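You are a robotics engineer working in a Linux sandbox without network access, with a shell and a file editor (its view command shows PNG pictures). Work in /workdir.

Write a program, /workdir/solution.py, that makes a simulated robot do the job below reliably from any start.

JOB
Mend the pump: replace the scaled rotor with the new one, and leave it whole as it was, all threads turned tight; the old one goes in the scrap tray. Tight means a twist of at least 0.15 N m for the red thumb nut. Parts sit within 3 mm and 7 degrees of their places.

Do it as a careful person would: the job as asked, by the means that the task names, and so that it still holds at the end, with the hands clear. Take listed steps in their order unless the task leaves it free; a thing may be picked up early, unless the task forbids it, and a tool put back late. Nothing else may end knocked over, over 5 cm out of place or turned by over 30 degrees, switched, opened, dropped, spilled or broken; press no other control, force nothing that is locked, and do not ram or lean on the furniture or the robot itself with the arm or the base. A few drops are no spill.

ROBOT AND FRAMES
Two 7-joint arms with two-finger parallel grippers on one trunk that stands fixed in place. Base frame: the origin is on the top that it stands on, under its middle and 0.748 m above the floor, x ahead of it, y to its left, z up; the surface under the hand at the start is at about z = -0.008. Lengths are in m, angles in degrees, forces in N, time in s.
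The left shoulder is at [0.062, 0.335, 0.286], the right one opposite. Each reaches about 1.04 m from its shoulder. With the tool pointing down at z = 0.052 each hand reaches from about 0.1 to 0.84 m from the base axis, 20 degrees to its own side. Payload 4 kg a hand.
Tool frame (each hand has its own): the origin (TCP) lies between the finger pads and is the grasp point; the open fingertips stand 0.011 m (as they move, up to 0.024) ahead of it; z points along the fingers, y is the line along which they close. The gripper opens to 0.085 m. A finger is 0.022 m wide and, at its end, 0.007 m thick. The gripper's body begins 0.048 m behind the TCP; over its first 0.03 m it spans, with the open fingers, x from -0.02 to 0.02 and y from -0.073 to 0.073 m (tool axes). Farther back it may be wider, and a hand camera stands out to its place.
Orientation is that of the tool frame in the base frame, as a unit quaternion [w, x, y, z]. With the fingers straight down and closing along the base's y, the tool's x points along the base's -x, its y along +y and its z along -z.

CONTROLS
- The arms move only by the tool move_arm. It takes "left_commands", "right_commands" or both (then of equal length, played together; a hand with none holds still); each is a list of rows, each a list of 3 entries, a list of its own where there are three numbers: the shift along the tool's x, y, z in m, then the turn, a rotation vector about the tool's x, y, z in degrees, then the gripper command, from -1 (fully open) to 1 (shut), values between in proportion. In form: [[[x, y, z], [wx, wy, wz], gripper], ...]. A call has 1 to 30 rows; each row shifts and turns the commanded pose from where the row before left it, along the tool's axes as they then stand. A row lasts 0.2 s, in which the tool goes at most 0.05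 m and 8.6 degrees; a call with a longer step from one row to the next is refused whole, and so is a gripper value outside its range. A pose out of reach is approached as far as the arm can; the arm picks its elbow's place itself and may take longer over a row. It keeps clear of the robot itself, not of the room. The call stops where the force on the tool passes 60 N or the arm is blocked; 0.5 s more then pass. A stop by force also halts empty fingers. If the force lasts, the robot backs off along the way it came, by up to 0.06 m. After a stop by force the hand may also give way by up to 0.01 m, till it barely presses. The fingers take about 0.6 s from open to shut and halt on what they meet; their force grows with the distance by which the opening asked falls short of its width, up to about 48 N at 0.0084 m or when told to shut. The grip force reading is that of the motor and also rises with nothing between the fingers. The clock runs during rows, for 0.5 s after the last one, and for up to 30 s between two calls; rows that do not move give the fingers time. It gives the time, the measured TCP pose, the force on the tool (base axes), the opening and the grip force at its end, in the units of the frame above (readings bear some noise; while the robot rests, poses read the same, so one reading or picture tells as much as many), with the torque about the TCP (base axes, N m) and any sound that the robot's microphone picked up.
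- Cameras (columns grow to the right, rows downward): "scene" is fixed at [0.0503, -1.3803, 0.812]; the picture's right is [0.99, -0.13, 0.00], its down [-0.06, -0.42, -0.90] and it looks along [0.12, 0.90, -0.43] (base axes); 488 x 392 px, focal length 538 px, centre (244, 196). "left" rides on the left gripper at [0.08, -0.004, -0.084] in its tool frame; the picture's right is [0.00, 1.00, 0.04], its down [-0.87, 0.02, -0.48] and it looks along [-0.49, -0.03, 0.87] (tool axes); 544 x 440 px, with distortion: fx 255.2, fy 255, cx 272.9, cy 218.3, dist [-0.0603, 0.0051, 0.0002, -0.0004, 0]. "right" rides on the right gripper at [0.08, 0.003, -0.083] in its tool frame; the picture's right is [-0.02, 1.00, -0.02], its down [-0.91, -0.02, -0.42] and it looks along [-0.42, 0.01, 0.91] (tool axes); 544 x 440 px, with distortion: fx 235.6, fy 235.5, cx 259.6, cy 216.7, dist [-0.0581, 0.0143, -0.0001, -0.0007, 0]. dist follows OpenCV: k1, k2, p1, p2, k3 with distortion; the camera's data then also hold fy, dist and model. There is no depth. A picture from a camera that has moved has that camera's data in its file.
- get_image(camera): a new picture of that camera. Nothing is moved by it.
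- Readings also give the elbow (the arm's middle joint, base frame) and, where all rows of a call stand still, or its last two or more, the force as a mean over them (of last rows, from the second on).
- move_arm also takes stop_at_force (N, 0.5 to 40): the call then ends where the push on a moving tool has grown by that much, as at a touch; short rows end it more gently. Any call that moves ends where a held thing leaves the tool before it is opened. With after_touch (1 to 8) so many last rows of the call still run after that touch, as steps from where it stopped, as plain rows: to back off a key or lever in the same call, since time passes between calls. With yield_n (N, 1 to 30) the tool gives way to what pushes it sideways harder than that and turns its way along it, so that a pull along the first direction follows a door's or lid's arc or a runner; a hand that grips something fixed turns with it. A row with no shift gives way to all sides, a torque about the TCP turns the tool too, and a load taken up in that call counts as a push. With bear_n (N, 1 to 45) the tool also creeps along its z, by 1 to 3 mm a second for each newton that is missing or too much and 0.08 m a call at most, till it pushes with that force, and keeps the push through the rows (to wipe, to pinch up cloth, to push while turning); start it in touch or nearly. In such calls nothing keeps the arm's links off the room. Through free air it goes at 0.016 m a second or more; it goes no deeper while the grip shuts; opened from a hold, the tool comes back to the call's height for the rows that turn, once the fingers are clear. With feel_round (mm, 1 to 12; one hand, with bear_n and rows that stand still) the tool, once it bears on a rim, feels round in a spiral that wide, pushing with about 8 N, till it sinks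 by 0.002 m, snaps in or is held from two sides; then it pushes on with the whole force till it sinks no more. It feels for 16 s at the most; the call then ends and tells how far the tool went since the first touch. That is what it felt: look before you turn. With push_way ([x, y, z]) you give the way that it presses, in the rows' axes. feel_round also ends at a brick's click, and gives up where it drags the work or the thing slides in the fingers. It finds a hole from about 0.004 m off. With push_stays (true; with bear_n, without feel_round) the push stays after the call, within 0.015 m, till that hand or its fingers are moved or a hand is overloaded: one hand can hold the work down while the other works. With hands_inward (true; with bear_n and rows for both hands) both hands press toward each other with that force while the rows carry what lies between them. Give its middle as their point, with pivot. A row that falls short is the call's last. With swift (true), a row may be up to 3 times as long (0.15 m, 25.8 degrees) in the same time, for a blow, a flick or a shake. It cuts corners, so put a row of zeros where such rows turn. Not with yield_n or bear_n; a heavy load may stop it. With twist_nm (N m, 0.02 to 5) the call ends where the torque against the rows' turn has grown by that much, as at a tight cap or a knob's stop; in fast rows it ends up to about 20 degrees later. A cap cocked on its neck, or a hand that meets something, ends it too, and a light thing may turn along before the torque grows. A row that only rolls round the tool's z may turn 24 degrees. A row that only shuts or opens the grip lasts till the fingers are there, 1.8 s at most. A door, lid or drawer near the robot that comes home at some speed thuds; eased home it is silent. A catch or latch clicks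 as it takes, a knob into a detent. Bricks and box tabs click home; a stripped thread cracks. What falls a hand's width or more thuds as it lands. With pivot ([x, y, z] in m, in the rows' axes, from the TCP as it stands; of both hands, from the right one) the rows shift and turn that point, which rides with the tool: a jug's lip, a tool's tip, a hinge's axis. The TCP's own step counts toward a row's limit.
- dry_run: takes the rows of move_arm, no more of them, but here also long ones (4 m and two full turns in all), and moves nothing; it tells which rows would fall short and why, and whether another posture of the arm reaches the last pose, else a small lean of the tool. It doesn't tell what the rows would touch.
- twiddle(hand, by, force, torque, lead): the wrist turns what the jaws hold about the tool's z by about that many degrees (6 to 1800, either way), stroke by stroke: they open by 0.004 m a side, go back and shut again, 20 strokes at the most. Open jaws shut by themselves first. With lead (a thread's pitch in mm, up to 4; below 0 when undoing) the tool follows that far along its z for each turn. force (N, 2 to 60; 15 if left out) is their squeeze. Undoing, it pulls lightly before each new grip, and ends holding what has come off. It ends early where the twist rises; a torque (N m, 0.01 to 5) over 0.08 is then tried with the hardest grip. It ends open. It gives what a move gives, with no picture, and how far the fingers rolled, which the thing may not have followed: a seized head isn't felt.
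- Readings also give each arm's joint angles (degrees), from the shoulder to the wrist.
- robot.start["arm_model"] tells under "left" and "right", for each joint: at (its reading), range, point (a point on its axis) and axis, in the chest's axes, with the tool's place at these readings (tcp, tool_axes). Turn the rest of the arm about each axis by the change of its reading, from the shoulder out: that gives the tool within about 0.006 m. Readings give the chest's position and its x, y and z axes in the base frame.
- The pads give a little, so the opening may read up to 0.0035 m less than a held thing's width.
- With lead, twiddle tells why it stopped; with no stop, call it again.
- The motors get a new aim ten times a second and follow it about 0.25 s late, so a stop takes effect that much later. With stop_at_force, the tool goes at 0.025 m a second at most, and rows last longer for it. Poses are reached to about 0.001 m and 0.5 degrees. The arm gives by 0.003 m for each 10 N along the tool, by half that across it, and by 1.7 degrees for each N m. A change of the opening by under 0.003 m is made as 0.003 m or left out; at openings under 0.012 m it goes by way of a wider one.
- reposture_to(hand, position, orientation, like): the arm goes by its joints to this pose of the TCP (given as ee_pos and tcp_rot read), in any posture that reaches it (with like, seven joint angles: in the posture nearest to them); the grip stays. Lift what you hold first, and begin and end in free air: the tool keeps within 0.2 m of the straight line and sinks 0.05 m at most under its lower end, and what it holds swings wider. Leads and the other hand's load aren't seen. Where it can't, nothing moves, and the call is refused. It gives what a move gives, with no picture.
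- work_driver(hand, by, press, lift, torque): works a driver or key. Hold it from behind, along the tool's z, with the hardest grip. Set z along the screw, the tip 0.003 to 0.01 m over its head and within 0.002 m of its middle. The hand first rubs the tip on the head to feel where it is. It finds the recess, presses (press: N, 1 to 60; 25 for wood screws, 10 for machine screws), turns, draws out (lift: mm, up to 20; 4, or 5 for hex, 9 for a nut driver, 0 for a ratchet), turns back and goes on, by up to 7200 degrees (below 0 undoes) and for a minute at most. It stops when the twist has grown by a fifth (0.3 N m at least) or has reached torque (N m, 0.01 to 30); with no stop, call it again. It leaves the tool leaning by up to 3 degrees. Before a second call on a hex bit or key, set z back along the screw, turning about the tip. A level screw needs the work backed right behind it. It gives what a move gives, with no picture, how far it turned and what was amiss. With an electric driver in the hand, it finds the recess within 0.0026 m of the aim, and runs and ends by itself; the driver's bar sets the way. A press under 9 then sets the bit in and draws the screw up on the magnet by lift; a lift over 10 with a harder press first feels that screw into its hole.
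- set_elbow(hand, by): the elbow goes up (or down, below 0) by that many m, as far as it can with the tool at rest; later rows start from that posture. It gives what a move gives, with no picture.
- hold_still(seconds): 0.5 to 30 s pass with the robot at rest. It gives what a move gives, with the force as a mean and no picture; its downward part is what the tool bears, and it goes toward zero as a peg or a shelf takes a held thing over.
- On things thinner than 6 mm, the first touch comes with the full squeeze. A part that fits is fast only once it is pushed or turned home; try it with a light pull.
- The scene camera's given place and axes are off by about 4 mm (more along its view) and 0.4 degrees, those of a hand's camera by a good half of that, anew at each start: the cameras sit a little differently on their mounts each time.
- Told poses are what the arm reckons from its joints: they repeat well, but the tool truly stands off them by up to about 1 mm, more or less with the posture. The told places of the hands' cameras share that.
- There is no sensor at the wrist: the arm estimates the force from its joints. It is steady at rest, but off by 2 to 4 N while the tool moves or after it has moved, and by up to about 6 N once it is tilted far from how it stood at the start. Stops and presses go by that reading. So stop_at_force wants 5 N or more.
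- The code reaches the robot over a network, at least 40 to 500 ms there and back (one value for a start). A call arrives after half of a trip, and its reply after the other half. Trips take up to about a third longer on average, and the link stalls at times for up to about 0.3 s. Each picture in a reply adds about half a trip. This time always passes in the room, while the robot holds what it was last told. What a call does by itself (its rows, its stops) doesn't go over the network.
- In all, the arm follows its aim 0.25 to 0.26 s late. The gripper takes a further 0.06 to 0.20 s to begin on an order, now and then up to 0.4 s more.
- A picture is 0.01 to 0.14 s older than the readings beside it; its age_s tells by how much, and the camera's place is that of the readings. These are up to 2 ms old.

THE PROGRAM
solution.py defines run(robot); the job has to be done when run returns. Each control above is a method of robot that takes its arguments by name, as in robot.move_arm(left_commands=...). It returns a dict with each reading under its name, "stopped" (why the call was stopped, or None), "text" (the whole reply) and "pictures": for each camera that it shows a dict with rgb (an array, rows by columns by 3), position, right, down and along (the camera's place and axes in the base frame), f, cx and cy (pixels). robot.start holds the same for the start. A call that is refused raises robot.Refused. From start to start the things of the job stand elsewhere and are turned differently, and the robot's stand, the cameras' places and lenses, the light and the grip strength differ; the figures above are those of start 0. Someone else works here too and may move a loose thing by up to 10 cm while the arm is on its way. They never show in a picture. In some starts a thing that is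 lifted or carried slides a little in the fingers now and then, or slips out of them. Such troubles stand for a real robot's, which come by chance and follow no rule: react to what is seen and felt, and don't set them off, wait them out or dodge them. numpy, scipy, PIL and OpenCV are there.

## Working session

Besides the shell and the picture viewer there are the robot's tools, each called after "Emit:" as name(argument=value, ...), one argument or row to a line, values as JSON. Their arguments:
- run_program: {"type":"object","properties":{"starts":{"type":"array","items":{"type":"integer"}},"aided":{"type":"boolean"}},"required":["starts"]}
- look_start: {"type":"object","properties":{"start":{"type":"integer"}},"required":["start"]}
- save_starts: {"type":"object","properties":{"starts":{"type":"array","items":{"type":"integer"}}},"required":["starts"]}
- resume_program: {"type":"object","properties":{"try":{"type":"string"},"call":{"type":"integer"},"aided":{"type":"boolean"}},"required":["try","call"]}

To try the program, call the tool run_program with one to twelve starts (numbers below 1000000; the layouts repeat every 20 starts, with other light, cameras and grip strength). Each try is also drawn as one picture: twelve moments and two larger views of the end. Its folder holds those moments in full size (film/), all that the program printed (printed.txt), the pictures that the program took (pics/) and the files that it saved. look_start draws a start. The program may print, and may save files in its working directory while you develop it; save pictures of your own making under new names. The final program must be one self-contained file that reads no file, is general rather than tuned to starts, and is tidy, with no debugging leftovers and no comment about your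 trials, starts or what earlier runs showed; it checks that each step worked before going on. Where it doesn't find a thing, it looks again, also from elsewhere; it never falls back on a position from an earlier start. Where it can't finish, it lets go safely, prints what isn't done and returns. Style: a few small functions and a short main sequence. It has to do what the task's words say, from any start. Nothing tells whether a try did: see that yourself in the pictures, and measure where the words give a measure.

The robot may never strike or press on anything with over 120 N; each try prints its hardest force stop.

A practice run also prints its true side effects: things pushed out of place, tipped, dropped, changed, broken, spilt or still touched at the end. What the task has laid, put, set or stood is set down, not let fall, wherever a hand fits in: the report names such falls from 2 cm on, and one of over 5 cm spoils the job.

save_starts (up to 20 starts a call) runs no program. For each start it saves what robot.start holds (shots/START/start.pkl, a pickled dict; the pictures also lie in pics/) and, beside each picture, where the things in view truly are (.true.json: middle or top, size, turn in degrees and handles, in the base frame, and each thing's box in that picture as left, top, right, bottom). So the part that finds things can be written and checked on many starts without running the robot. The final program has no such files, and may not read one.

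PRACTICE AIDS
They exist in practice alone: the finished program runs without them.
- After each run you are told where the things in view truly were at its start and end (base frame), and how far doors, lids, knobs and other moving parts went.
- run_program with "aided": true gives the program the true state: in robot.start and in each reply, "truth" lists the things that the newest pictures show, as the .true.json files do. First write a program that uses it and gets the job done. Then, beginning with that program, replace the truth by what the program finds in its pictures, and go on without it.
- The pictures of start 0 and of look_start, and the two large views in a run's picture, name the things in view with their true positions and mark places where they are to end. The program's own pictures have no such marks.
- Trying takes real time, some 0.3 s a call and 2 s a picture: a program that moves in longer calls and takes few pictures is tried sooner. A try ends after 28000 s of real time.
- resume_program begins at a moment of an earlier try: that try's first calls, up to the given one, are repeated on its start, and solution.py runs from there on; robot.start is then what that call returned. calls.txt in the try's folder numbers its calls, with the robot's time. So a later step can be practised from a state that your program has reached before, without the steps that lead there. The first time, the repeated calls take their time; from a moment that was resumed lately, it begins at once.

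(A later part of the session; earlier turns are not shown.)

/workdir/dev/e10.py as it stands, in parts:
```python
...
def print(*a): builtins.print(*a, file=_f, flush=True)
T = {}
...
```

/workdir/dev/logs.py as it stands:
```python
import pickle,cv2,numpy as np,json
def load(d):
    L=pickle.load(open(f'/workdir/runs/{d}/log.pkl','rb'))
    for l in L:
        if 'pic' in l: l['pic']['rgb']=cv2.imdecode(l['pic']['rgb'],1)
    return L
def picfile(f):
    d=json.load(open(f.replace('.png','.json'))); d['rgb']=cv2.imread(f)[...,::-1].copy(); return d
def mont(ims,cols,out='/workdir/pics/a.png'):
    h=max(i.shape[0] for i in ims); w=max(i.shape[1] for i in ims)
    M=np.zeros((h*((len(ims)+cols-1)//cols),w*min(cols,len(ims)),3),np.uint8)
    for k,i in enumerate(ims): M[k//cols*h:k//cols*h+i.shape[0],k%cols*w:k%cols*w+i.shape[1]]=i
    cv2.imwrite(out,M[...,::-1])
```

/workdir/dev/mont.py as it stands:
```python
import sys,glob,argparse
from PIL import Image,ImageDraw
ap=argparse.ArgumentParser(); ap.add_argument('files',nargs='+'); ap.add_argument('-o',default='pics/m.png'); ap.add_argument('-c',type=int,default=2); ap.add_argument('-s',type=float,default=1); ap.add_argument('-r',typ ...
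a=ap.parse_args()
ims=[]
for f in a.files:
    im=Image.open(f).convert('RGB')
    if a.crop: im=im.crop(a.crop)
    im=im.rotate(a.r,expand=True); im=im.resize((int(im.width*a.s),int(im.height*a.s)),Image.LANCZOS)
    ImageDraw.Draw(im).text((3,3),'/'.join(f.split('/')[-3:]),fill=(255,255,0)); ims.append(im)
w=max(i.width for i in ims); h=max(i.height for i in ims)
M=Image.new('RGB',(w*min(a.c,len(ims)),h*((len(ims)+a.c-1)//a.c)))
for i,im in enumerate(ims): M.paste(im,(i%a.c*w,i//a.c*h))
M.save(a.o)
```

View /workdir/pics/a.png

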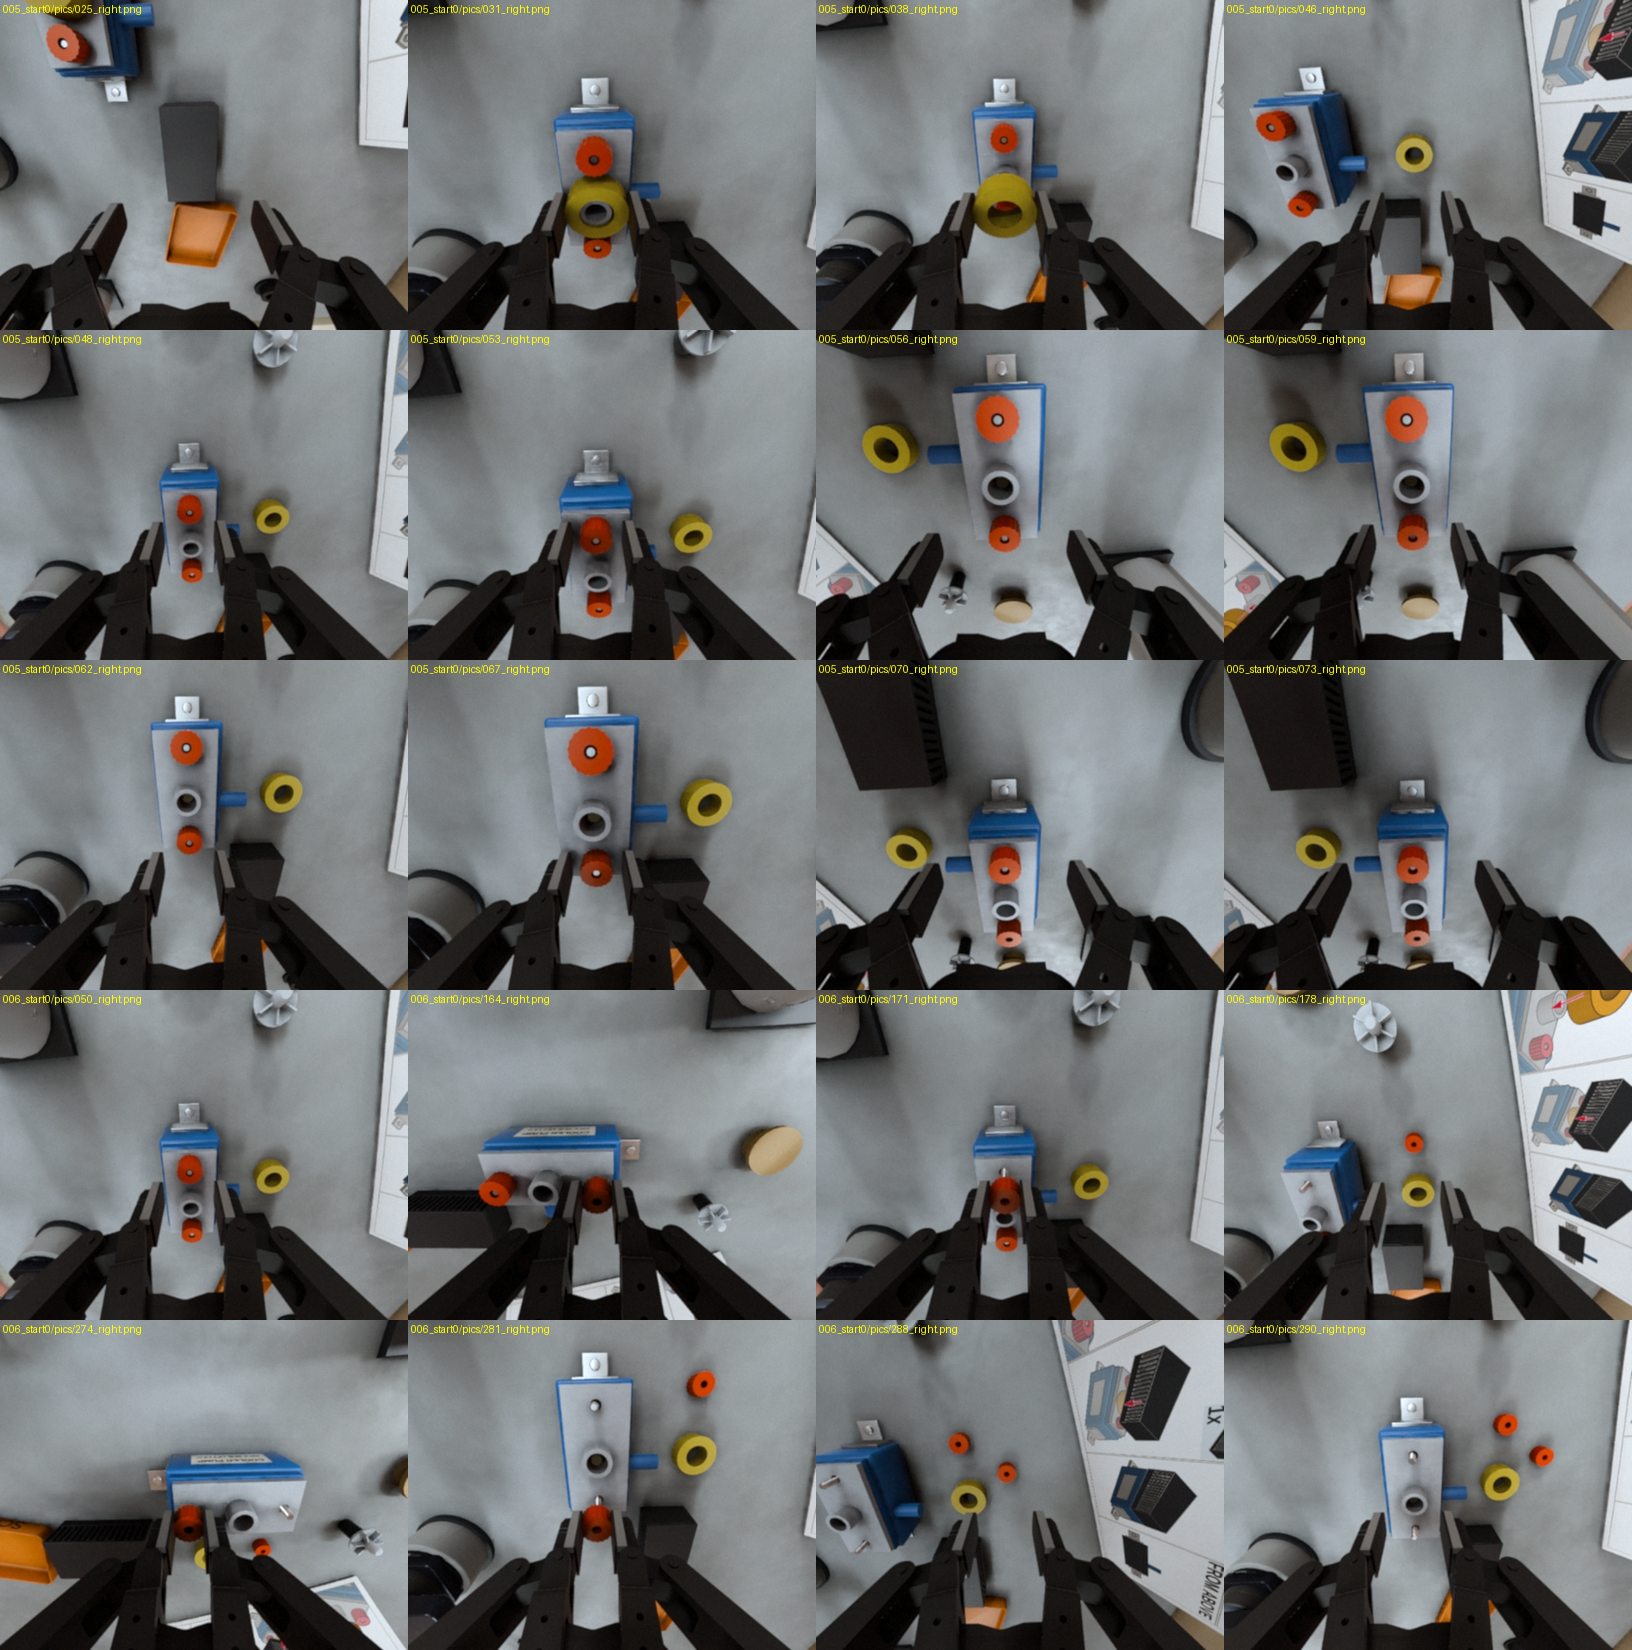

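View /workdir/pics/b.png

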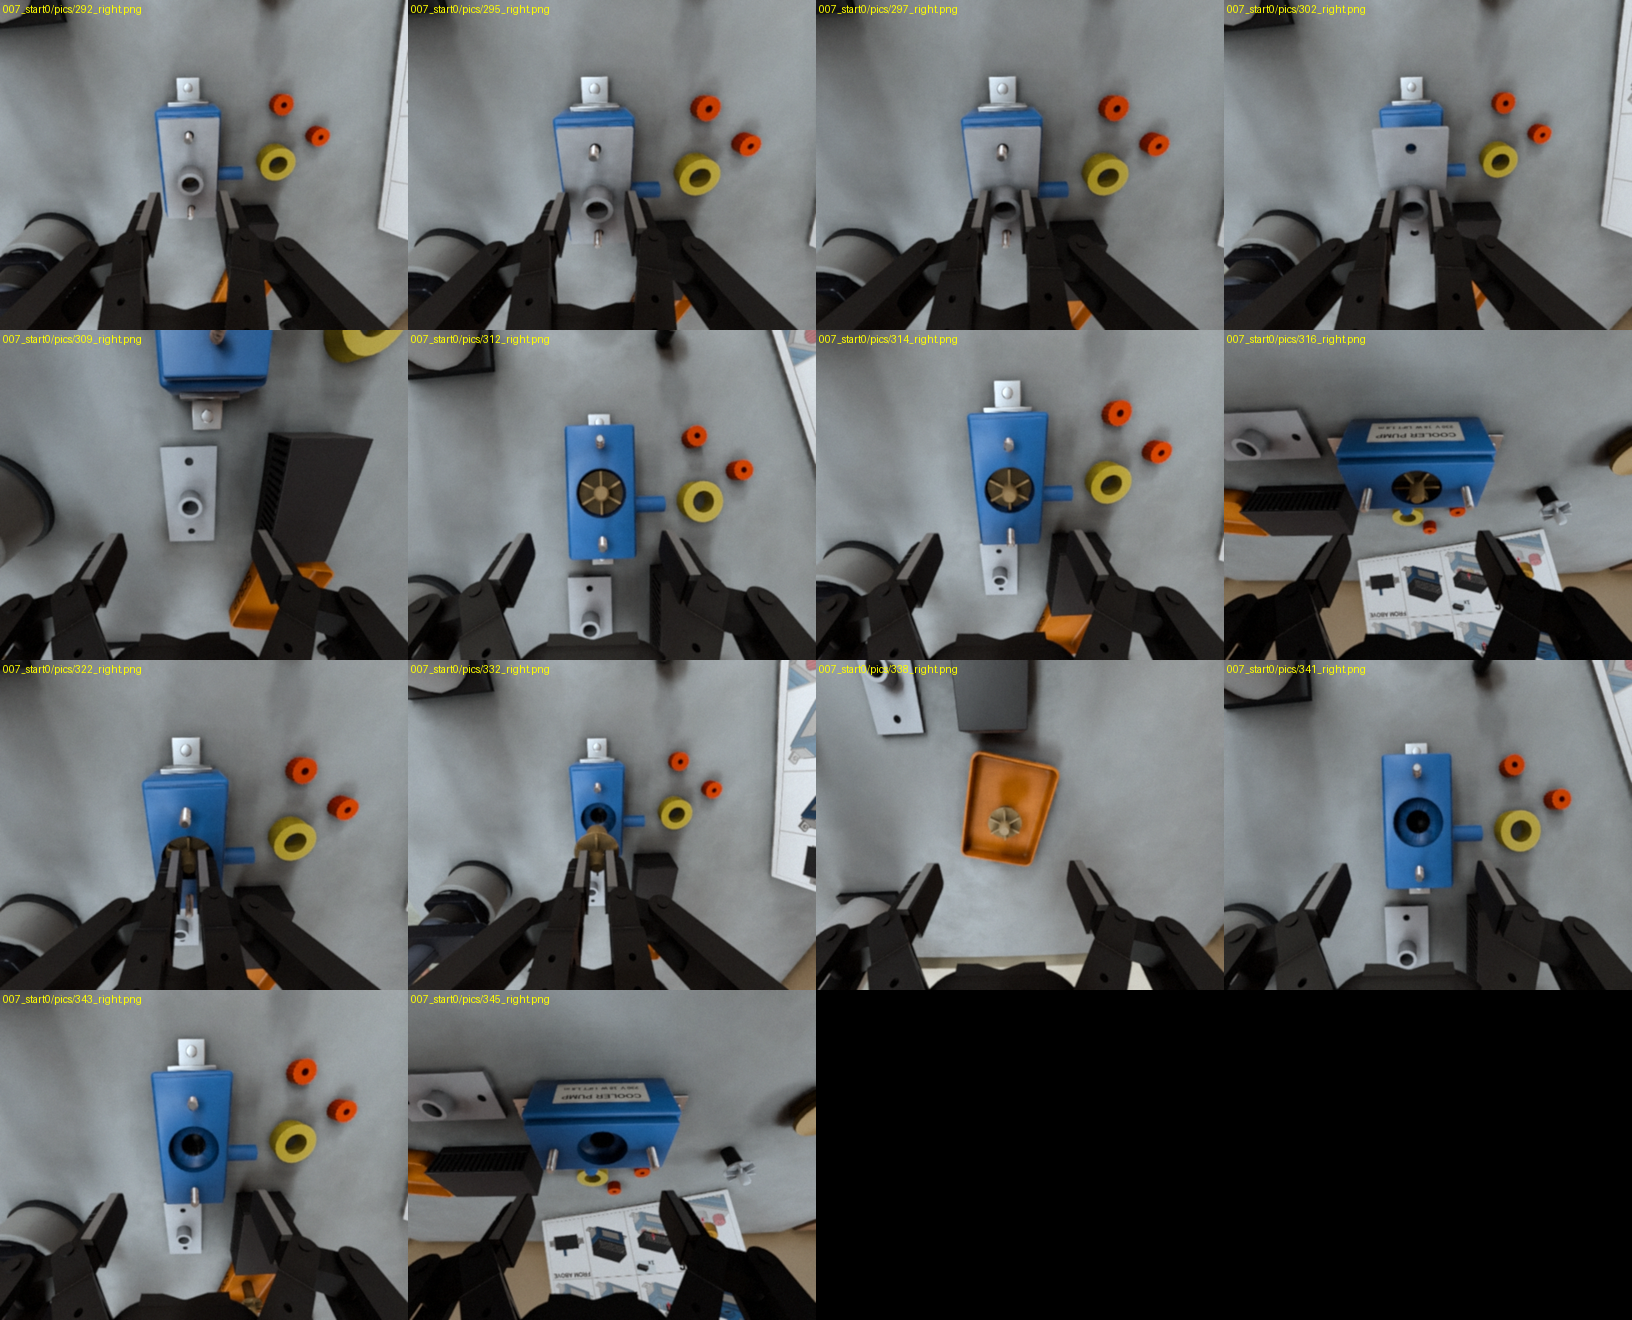

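```bash
cd /workdir && grep -n "rotor" runs/012_start15/out.txt | cut -c1-170; grep -c push runs/012_start17/out.txt; grep push runs/012_start17/out.txt | tail -3; python - <<'E'
import pickle,numpy as np
from scipy.spatial.transform import Rotation as Rot
A=[]
for s in range(40):
    d=pickle.load(open(f'shots/{s}/start.pkl','rb')); p=d['pictures']['right']; q=d['right_tcp_rot']; R=Rot.from_quat([*q[1:],q[0]]).as_matrix()
    A.append([*(R.T@(np.array(p['position'])-d['right_ee_pos'])),*(R.T@p['along']),p['f'],*p.get('dist',[0]*5)[:2],*p['rgb'].shape[:2],*d['right_ee_pos'],*d['left_ee_pos']])
A=np.array(A); np.set_printoptions(suppress=True,precision=3,linewidth=200); print(A.min(0)); print(A.max(0)); print({k:v for k,v in p.items() if k!='rgb'}); print(d['arm_model']['right'])
E
python dev/mont.py runs/009_start0/pics/35[057]_right.png runs/007_start0/pics/3{12,32,41}_right.png -c 3 -s 2.6 --crop 160 130 360 340 -o pics/a.png
```

```text
43:   held grip 129.1 new rotor [ 1. -0. 42.] 171.0 2 0.0109 46.3
44:   held carry 130.6 new rotor [ 1. -0. 42.] 171.0 2 0.0109 46.0
45:   held carry 132.5 new rotor [ 1. -0. 43.] 171.0 2 0.0109 45.9
46:   held carry 134.4 new rotor [ 1.  0. 42.] 171.0 1 0.0109 46.1
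47:   held carry 136.1 new rotor [ 1. -1. 42.] 171.0 1 0.0109 45.3
48:   held set 139.2 new rotor [ 2. -0. 42.] 171.0 1 0.0109 45.6
49:   held grip 147.9 new rotor [ 0. -0. 41.] 171.0 2 0.0109 46.4
50:   held carry 149.5 new rotor [ 1. -0. 40.] 171.0 2 0.0109 45.5
51:   held carry 151.2 new rotor [ 0. -0. 40.] 171.0 2 0.0109 46.1
52:   held carry 155.3 new rotor [10. -1. 38.] 172.0 28 0.0109 45.8
53:   held carry 156.9 new rotor [11. -1. 38.] 172.0 28 0.0109 45.7
54:   held set 159.9 new rotor [10. -1. 38.] 172.0 28 0.0109 45.8
55:   MOVED after new rotor new rotor [0.369, -0.091, 0.018] -> [0.363, -0.101, 0.007] 172.0 178.0 75
14
   push 0.2188 [-1.8  0.2 -0.2]
   push 0.2174 [-1.2 -1.  -0.2]
   push 0.2153 [-1.3 -1.1  0.1]
[  0.073  -0.005  -0.087  -0.508  -0.06    0.86  191.3    -0.059  -0.019 440.    544.      0.36   -0.242   0.265   0.333   0.136   0.264]
[  0.085   0.005  -0.079  -0.366   0.071   0.93  275.7     0.013   0.033 440.    544.      0.494   0.023   0.378   0.547   0.479   0.38 ]
{'position': array([ 0.358, -0.149,  0.433]), 'right': array([-0.044,  0.998,  0.037]), 'down': array([0.888, 0.022, 0.459]), 'along': array([ 0.458,  0.053, -0.887]), 'f': 242.3, 'cx': 273.5, 'cy': 227.1, 'fy': 241.9, 'dist': array([-0.036,  0.011, -0.001,  0.   ,  0.   ]), 'model': 'radial', 'age_s': 0.103}
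{'at': [0.78, 18.24, -35.83, 80.86, 10.59, 84.29, 143.75], 'range': [[-175.0, 175.0], [-126.0, 126.0], [-175.0, 175.0], [2.0, 145.0], [-175.0, 175.0], [-117.0, 117.0], [-175.0, 175.0]], 'point': [[0.06, -0.33, -0.1283], [0.0601, -0.3354, 0.0], [0.126, -0.3409, 0.1998], [0.1882, -0.3348, 0.4008], [0.3518, -0.207, 0.3812], [0.4367, -0.1445, 0.3707], [0.4365, -0.1443, 0.2032]], 'axis': [[0.0, 0.0, 1.0], [-0.0135, 0.9999, 0.0], [-0.3129, -0.0042, -0.9498], [-0.5668, 0.8032, 0.1832], [-0.8021, -0.5888, 0.0997], [-0.5917, 0.8061, 0.0004], [0.0004, -0.0002, 1.0]], 'slides': [False, False, False, False, False, False, False], 'tcp': [0.4364, -0.1443, 0.0612], 'tool_axes': [[-1.0, -0.0006, 0.0004], [-0.0006, 1.0, 0.0002], [-0.0004, 0.0002, -1.0]]}
```

View /workdir/pics/a.png

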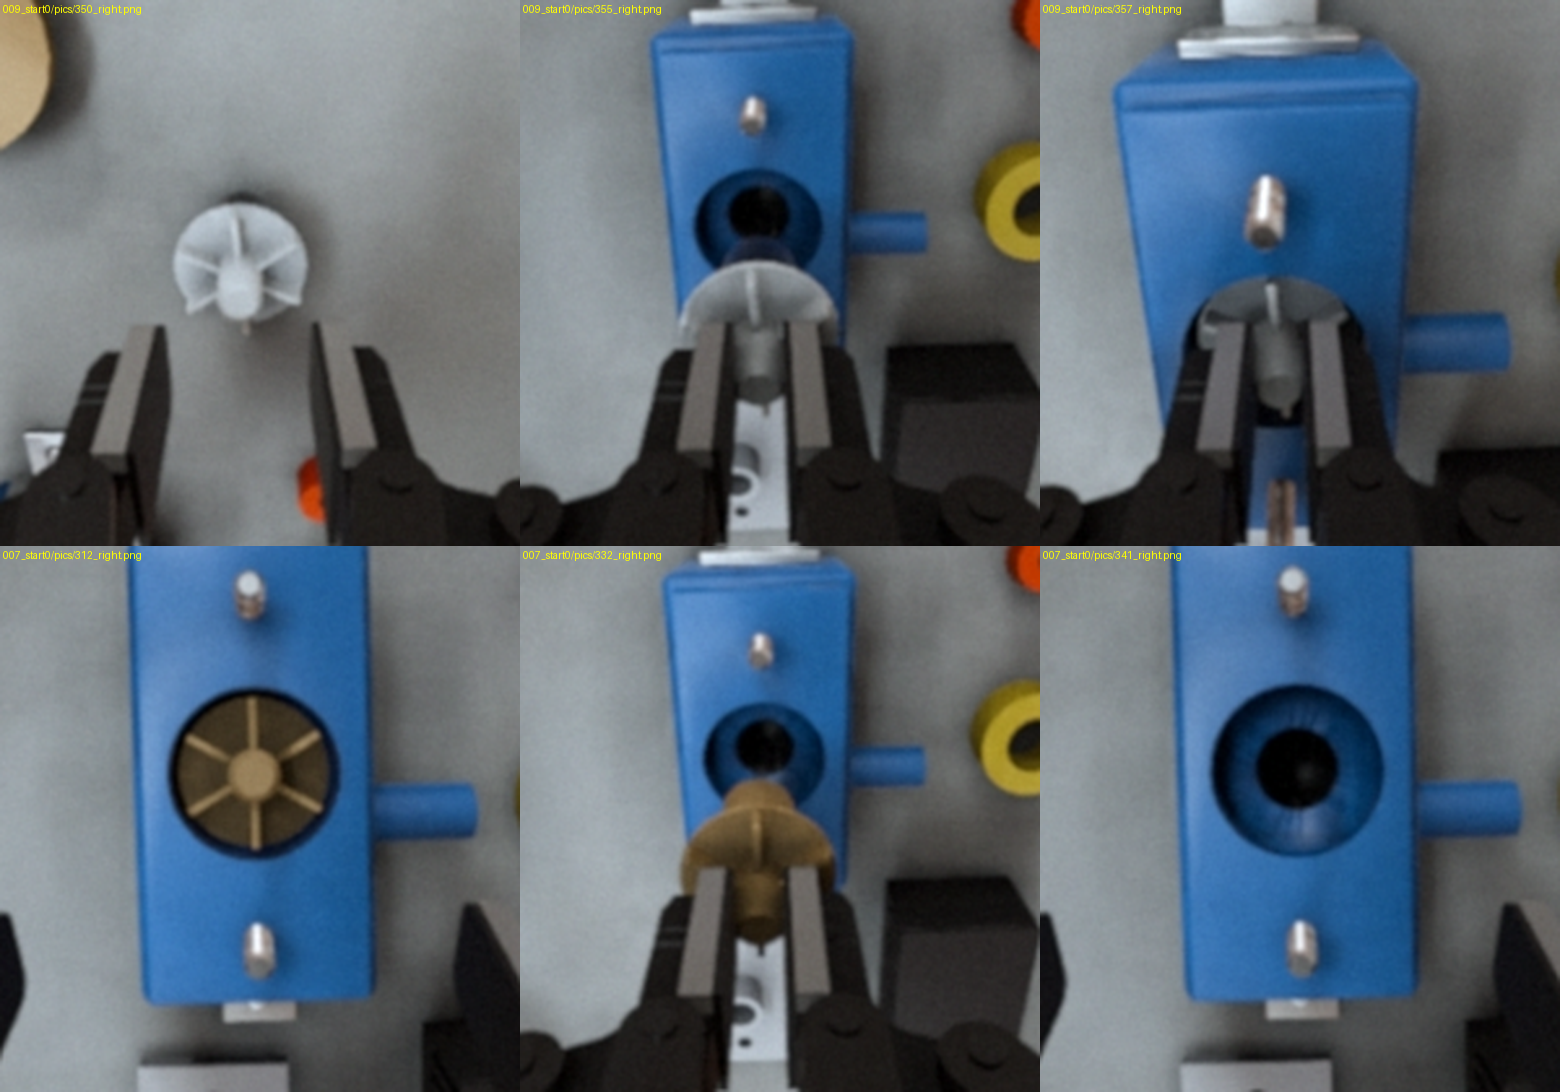

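```bash
cd /workdir && python - <<'E'
import sys; sys.path.insert(0,'dev')
from logs import *
np.set_printoptions(suppress=True,precision=6)
L=load('012_start15')
for l in L[56:62]: print(l['tag'],l['p'],[(t['name'],t['centre'],t['foot_top_z']) for t in l['truth'] if t['name'] in('pump strainer','new rotor')])
print({k:v for k,v in L[5]['pic'].items() if k!='rgb'})
print(L[5]['truth'])
E
grep '!!' runs/012_start17/out.txt | cut -c1-250;  grep -h '!!' runs/012_start12/out.txt | cut -c1-330 | head; python dev/mont.py runs/009_start0/pics/{360,368,411}_right.png runs/010_start0/pics/{424,426,493,537,541,547}_right.png runs/007_start0/pics/{309,316,338}_right.png -c 4 -s 2 --crop 160 130 360 340 -o pics/a.png
```

```text
grip [0.2701 0.1807 0.0579] [('new rotor', [0.27, 0.181, 0.017], [-0.008, 0.043]), ('pump strainer', [0.291, 0.046, 0.061], [0.041, 0.081])]
carry [0.2701 0.1812 0.0883] [('new rotor', [0.27, 0.182, 0.048], [0.022, 0.073]), ('pump strainer', [0.291, 0.046, 0.061], [0.041, 0.081])]
carry [0.2701 0.1806 0.1422] [('new rotor', [0.27, 0.181, 0.102], [0.076, 0.127]), ('pump strainer', [0.291, 0.046, 0.061], [0.041, 0.081])]
carry [ 0.3698 -0.1004  0.1424] [('new rotor', [0.369, -0.09, 0.104], [0.072, 0.136]), ('pump strainer', [0.291, 0.046, 0.061], [0.041, 0.081])]
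carry [ 0.3699 -0.1006  0.0834] [('new rotor', [0.369, -0.09, 0.045], [0.013, 0.077]), ('pump strainer', [0.291, 0.046, 0.061], [0.041, 0.081])]
set [ 0.37   -0.1009  0.0563] [('new rotor', [0.369, -0.091, 0.018], [-0.014, 0.05]), ('pump strainer', [0.291, 0.046, 0.061], [0.041, 0.081])]
{'position': array([0.29  , 0.1232, 0.4034]), 'right': array([ 0.9968, -0.066 , -0.0462]), 'down': array([-0.0371, -0.8844,  0.4652]), 'along': array([-0.0716, -0.4619, -0.884 ]), 'f': 203.2, 'cx': 267.3, 'cy': 210.6, 'fy': 203.3, 'dist': array([-0.046 ,  0.0112, -0.0001,  0.0006,  0.    ]), 'model': 'radial', 'age_s': 0.038}
[{'name': 'new rotor', 'centre': [0.338, 0.157, 0.017], 'size': [0.034, 0.034, 0.05], 'yaw': 171.0, 'tilt': 0, 'foot_top_z': [-0.008, 0.042]}, {'name': 'pump strainer', 'centre': [0.291, 0.046, 0.061], 'size': [0.11, 0.057, 0.039], 'yaw': -92.0, 'tilt': 0, 'foot_top_z': [0.041, 0.081]}, {'name': 'scrap tray', 'top': [0.182, -0.004, -0.004], 'size': [0.108, 0.084], 'yaw': -91.0}, {'name': 'scrap tray', 'centre': [0.182, -0.004, 0.004], 'size': [0.121, 0.097, 0.024], 'yaw': -91.0, 'tilt': 0, 'foot_top_z': [-0.008, 0.016]}, {'name': 'pump leaflet', 'centre': [0.533, 0.106, 0.122], 'size': [0.41, 0.188, 0.259], 'yaw': -77.0, 'tilt': 0, 'foot_top_z': [-0.008, 0.251]}, {'name': 'rotor stand', 'centre': [0.24, 0.264, 0.002], 'size': [0.055, 0.055, 0.021], 'yaw': 163.0, 'tilt': 0, 'foot_top_z': [-0.008, 0.013]}]
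   !! 15.5 [0.3783 0.073  0.334 ] 0.0853 ['right hand out of reach, approached as far as the arm can: row 11 (row 11: joint 6, 7 at its end (1 is at the shoulder); short by 0.007 m and 5.0 degrees)']
   !! 16.5 [0.3771 0.0736 0.3318] 0.0853 ['right hand out of reach, approached as far as the arm can: row 1 (row 1: joint 6, 7 at its end (1 is at the shoulder); short by 0.014 m and 7.0 degrees)']
   !! 14.5 [0.3806 0.0497 0.3339] 0.0852 ['right hand out of reach, approached as far as the arm can: row 11 (row 11: joint 6, 7 at its end (1 is at the shoulder); short by 0.005 m and 3.0 degrees)']
   !! 15.4 [0.3788 0.0492 0.3319] 0.0852 ['right hand out of reach, approached as far as the arm can: row 1 (row 1: joint 6, 7 at its end (1 is at the shoulder); short by 0.014 m and 7.0 degrees)']
   !! 167.8 [0.5951 0.0396 0.3223] 0.0221 ['right hand out of reach, approached as far as the arm can: row 6 (row 6: joint 4, 6 at its end (1 is at the shoulder); short by 0.019 m and 0.0 degrees)']
```

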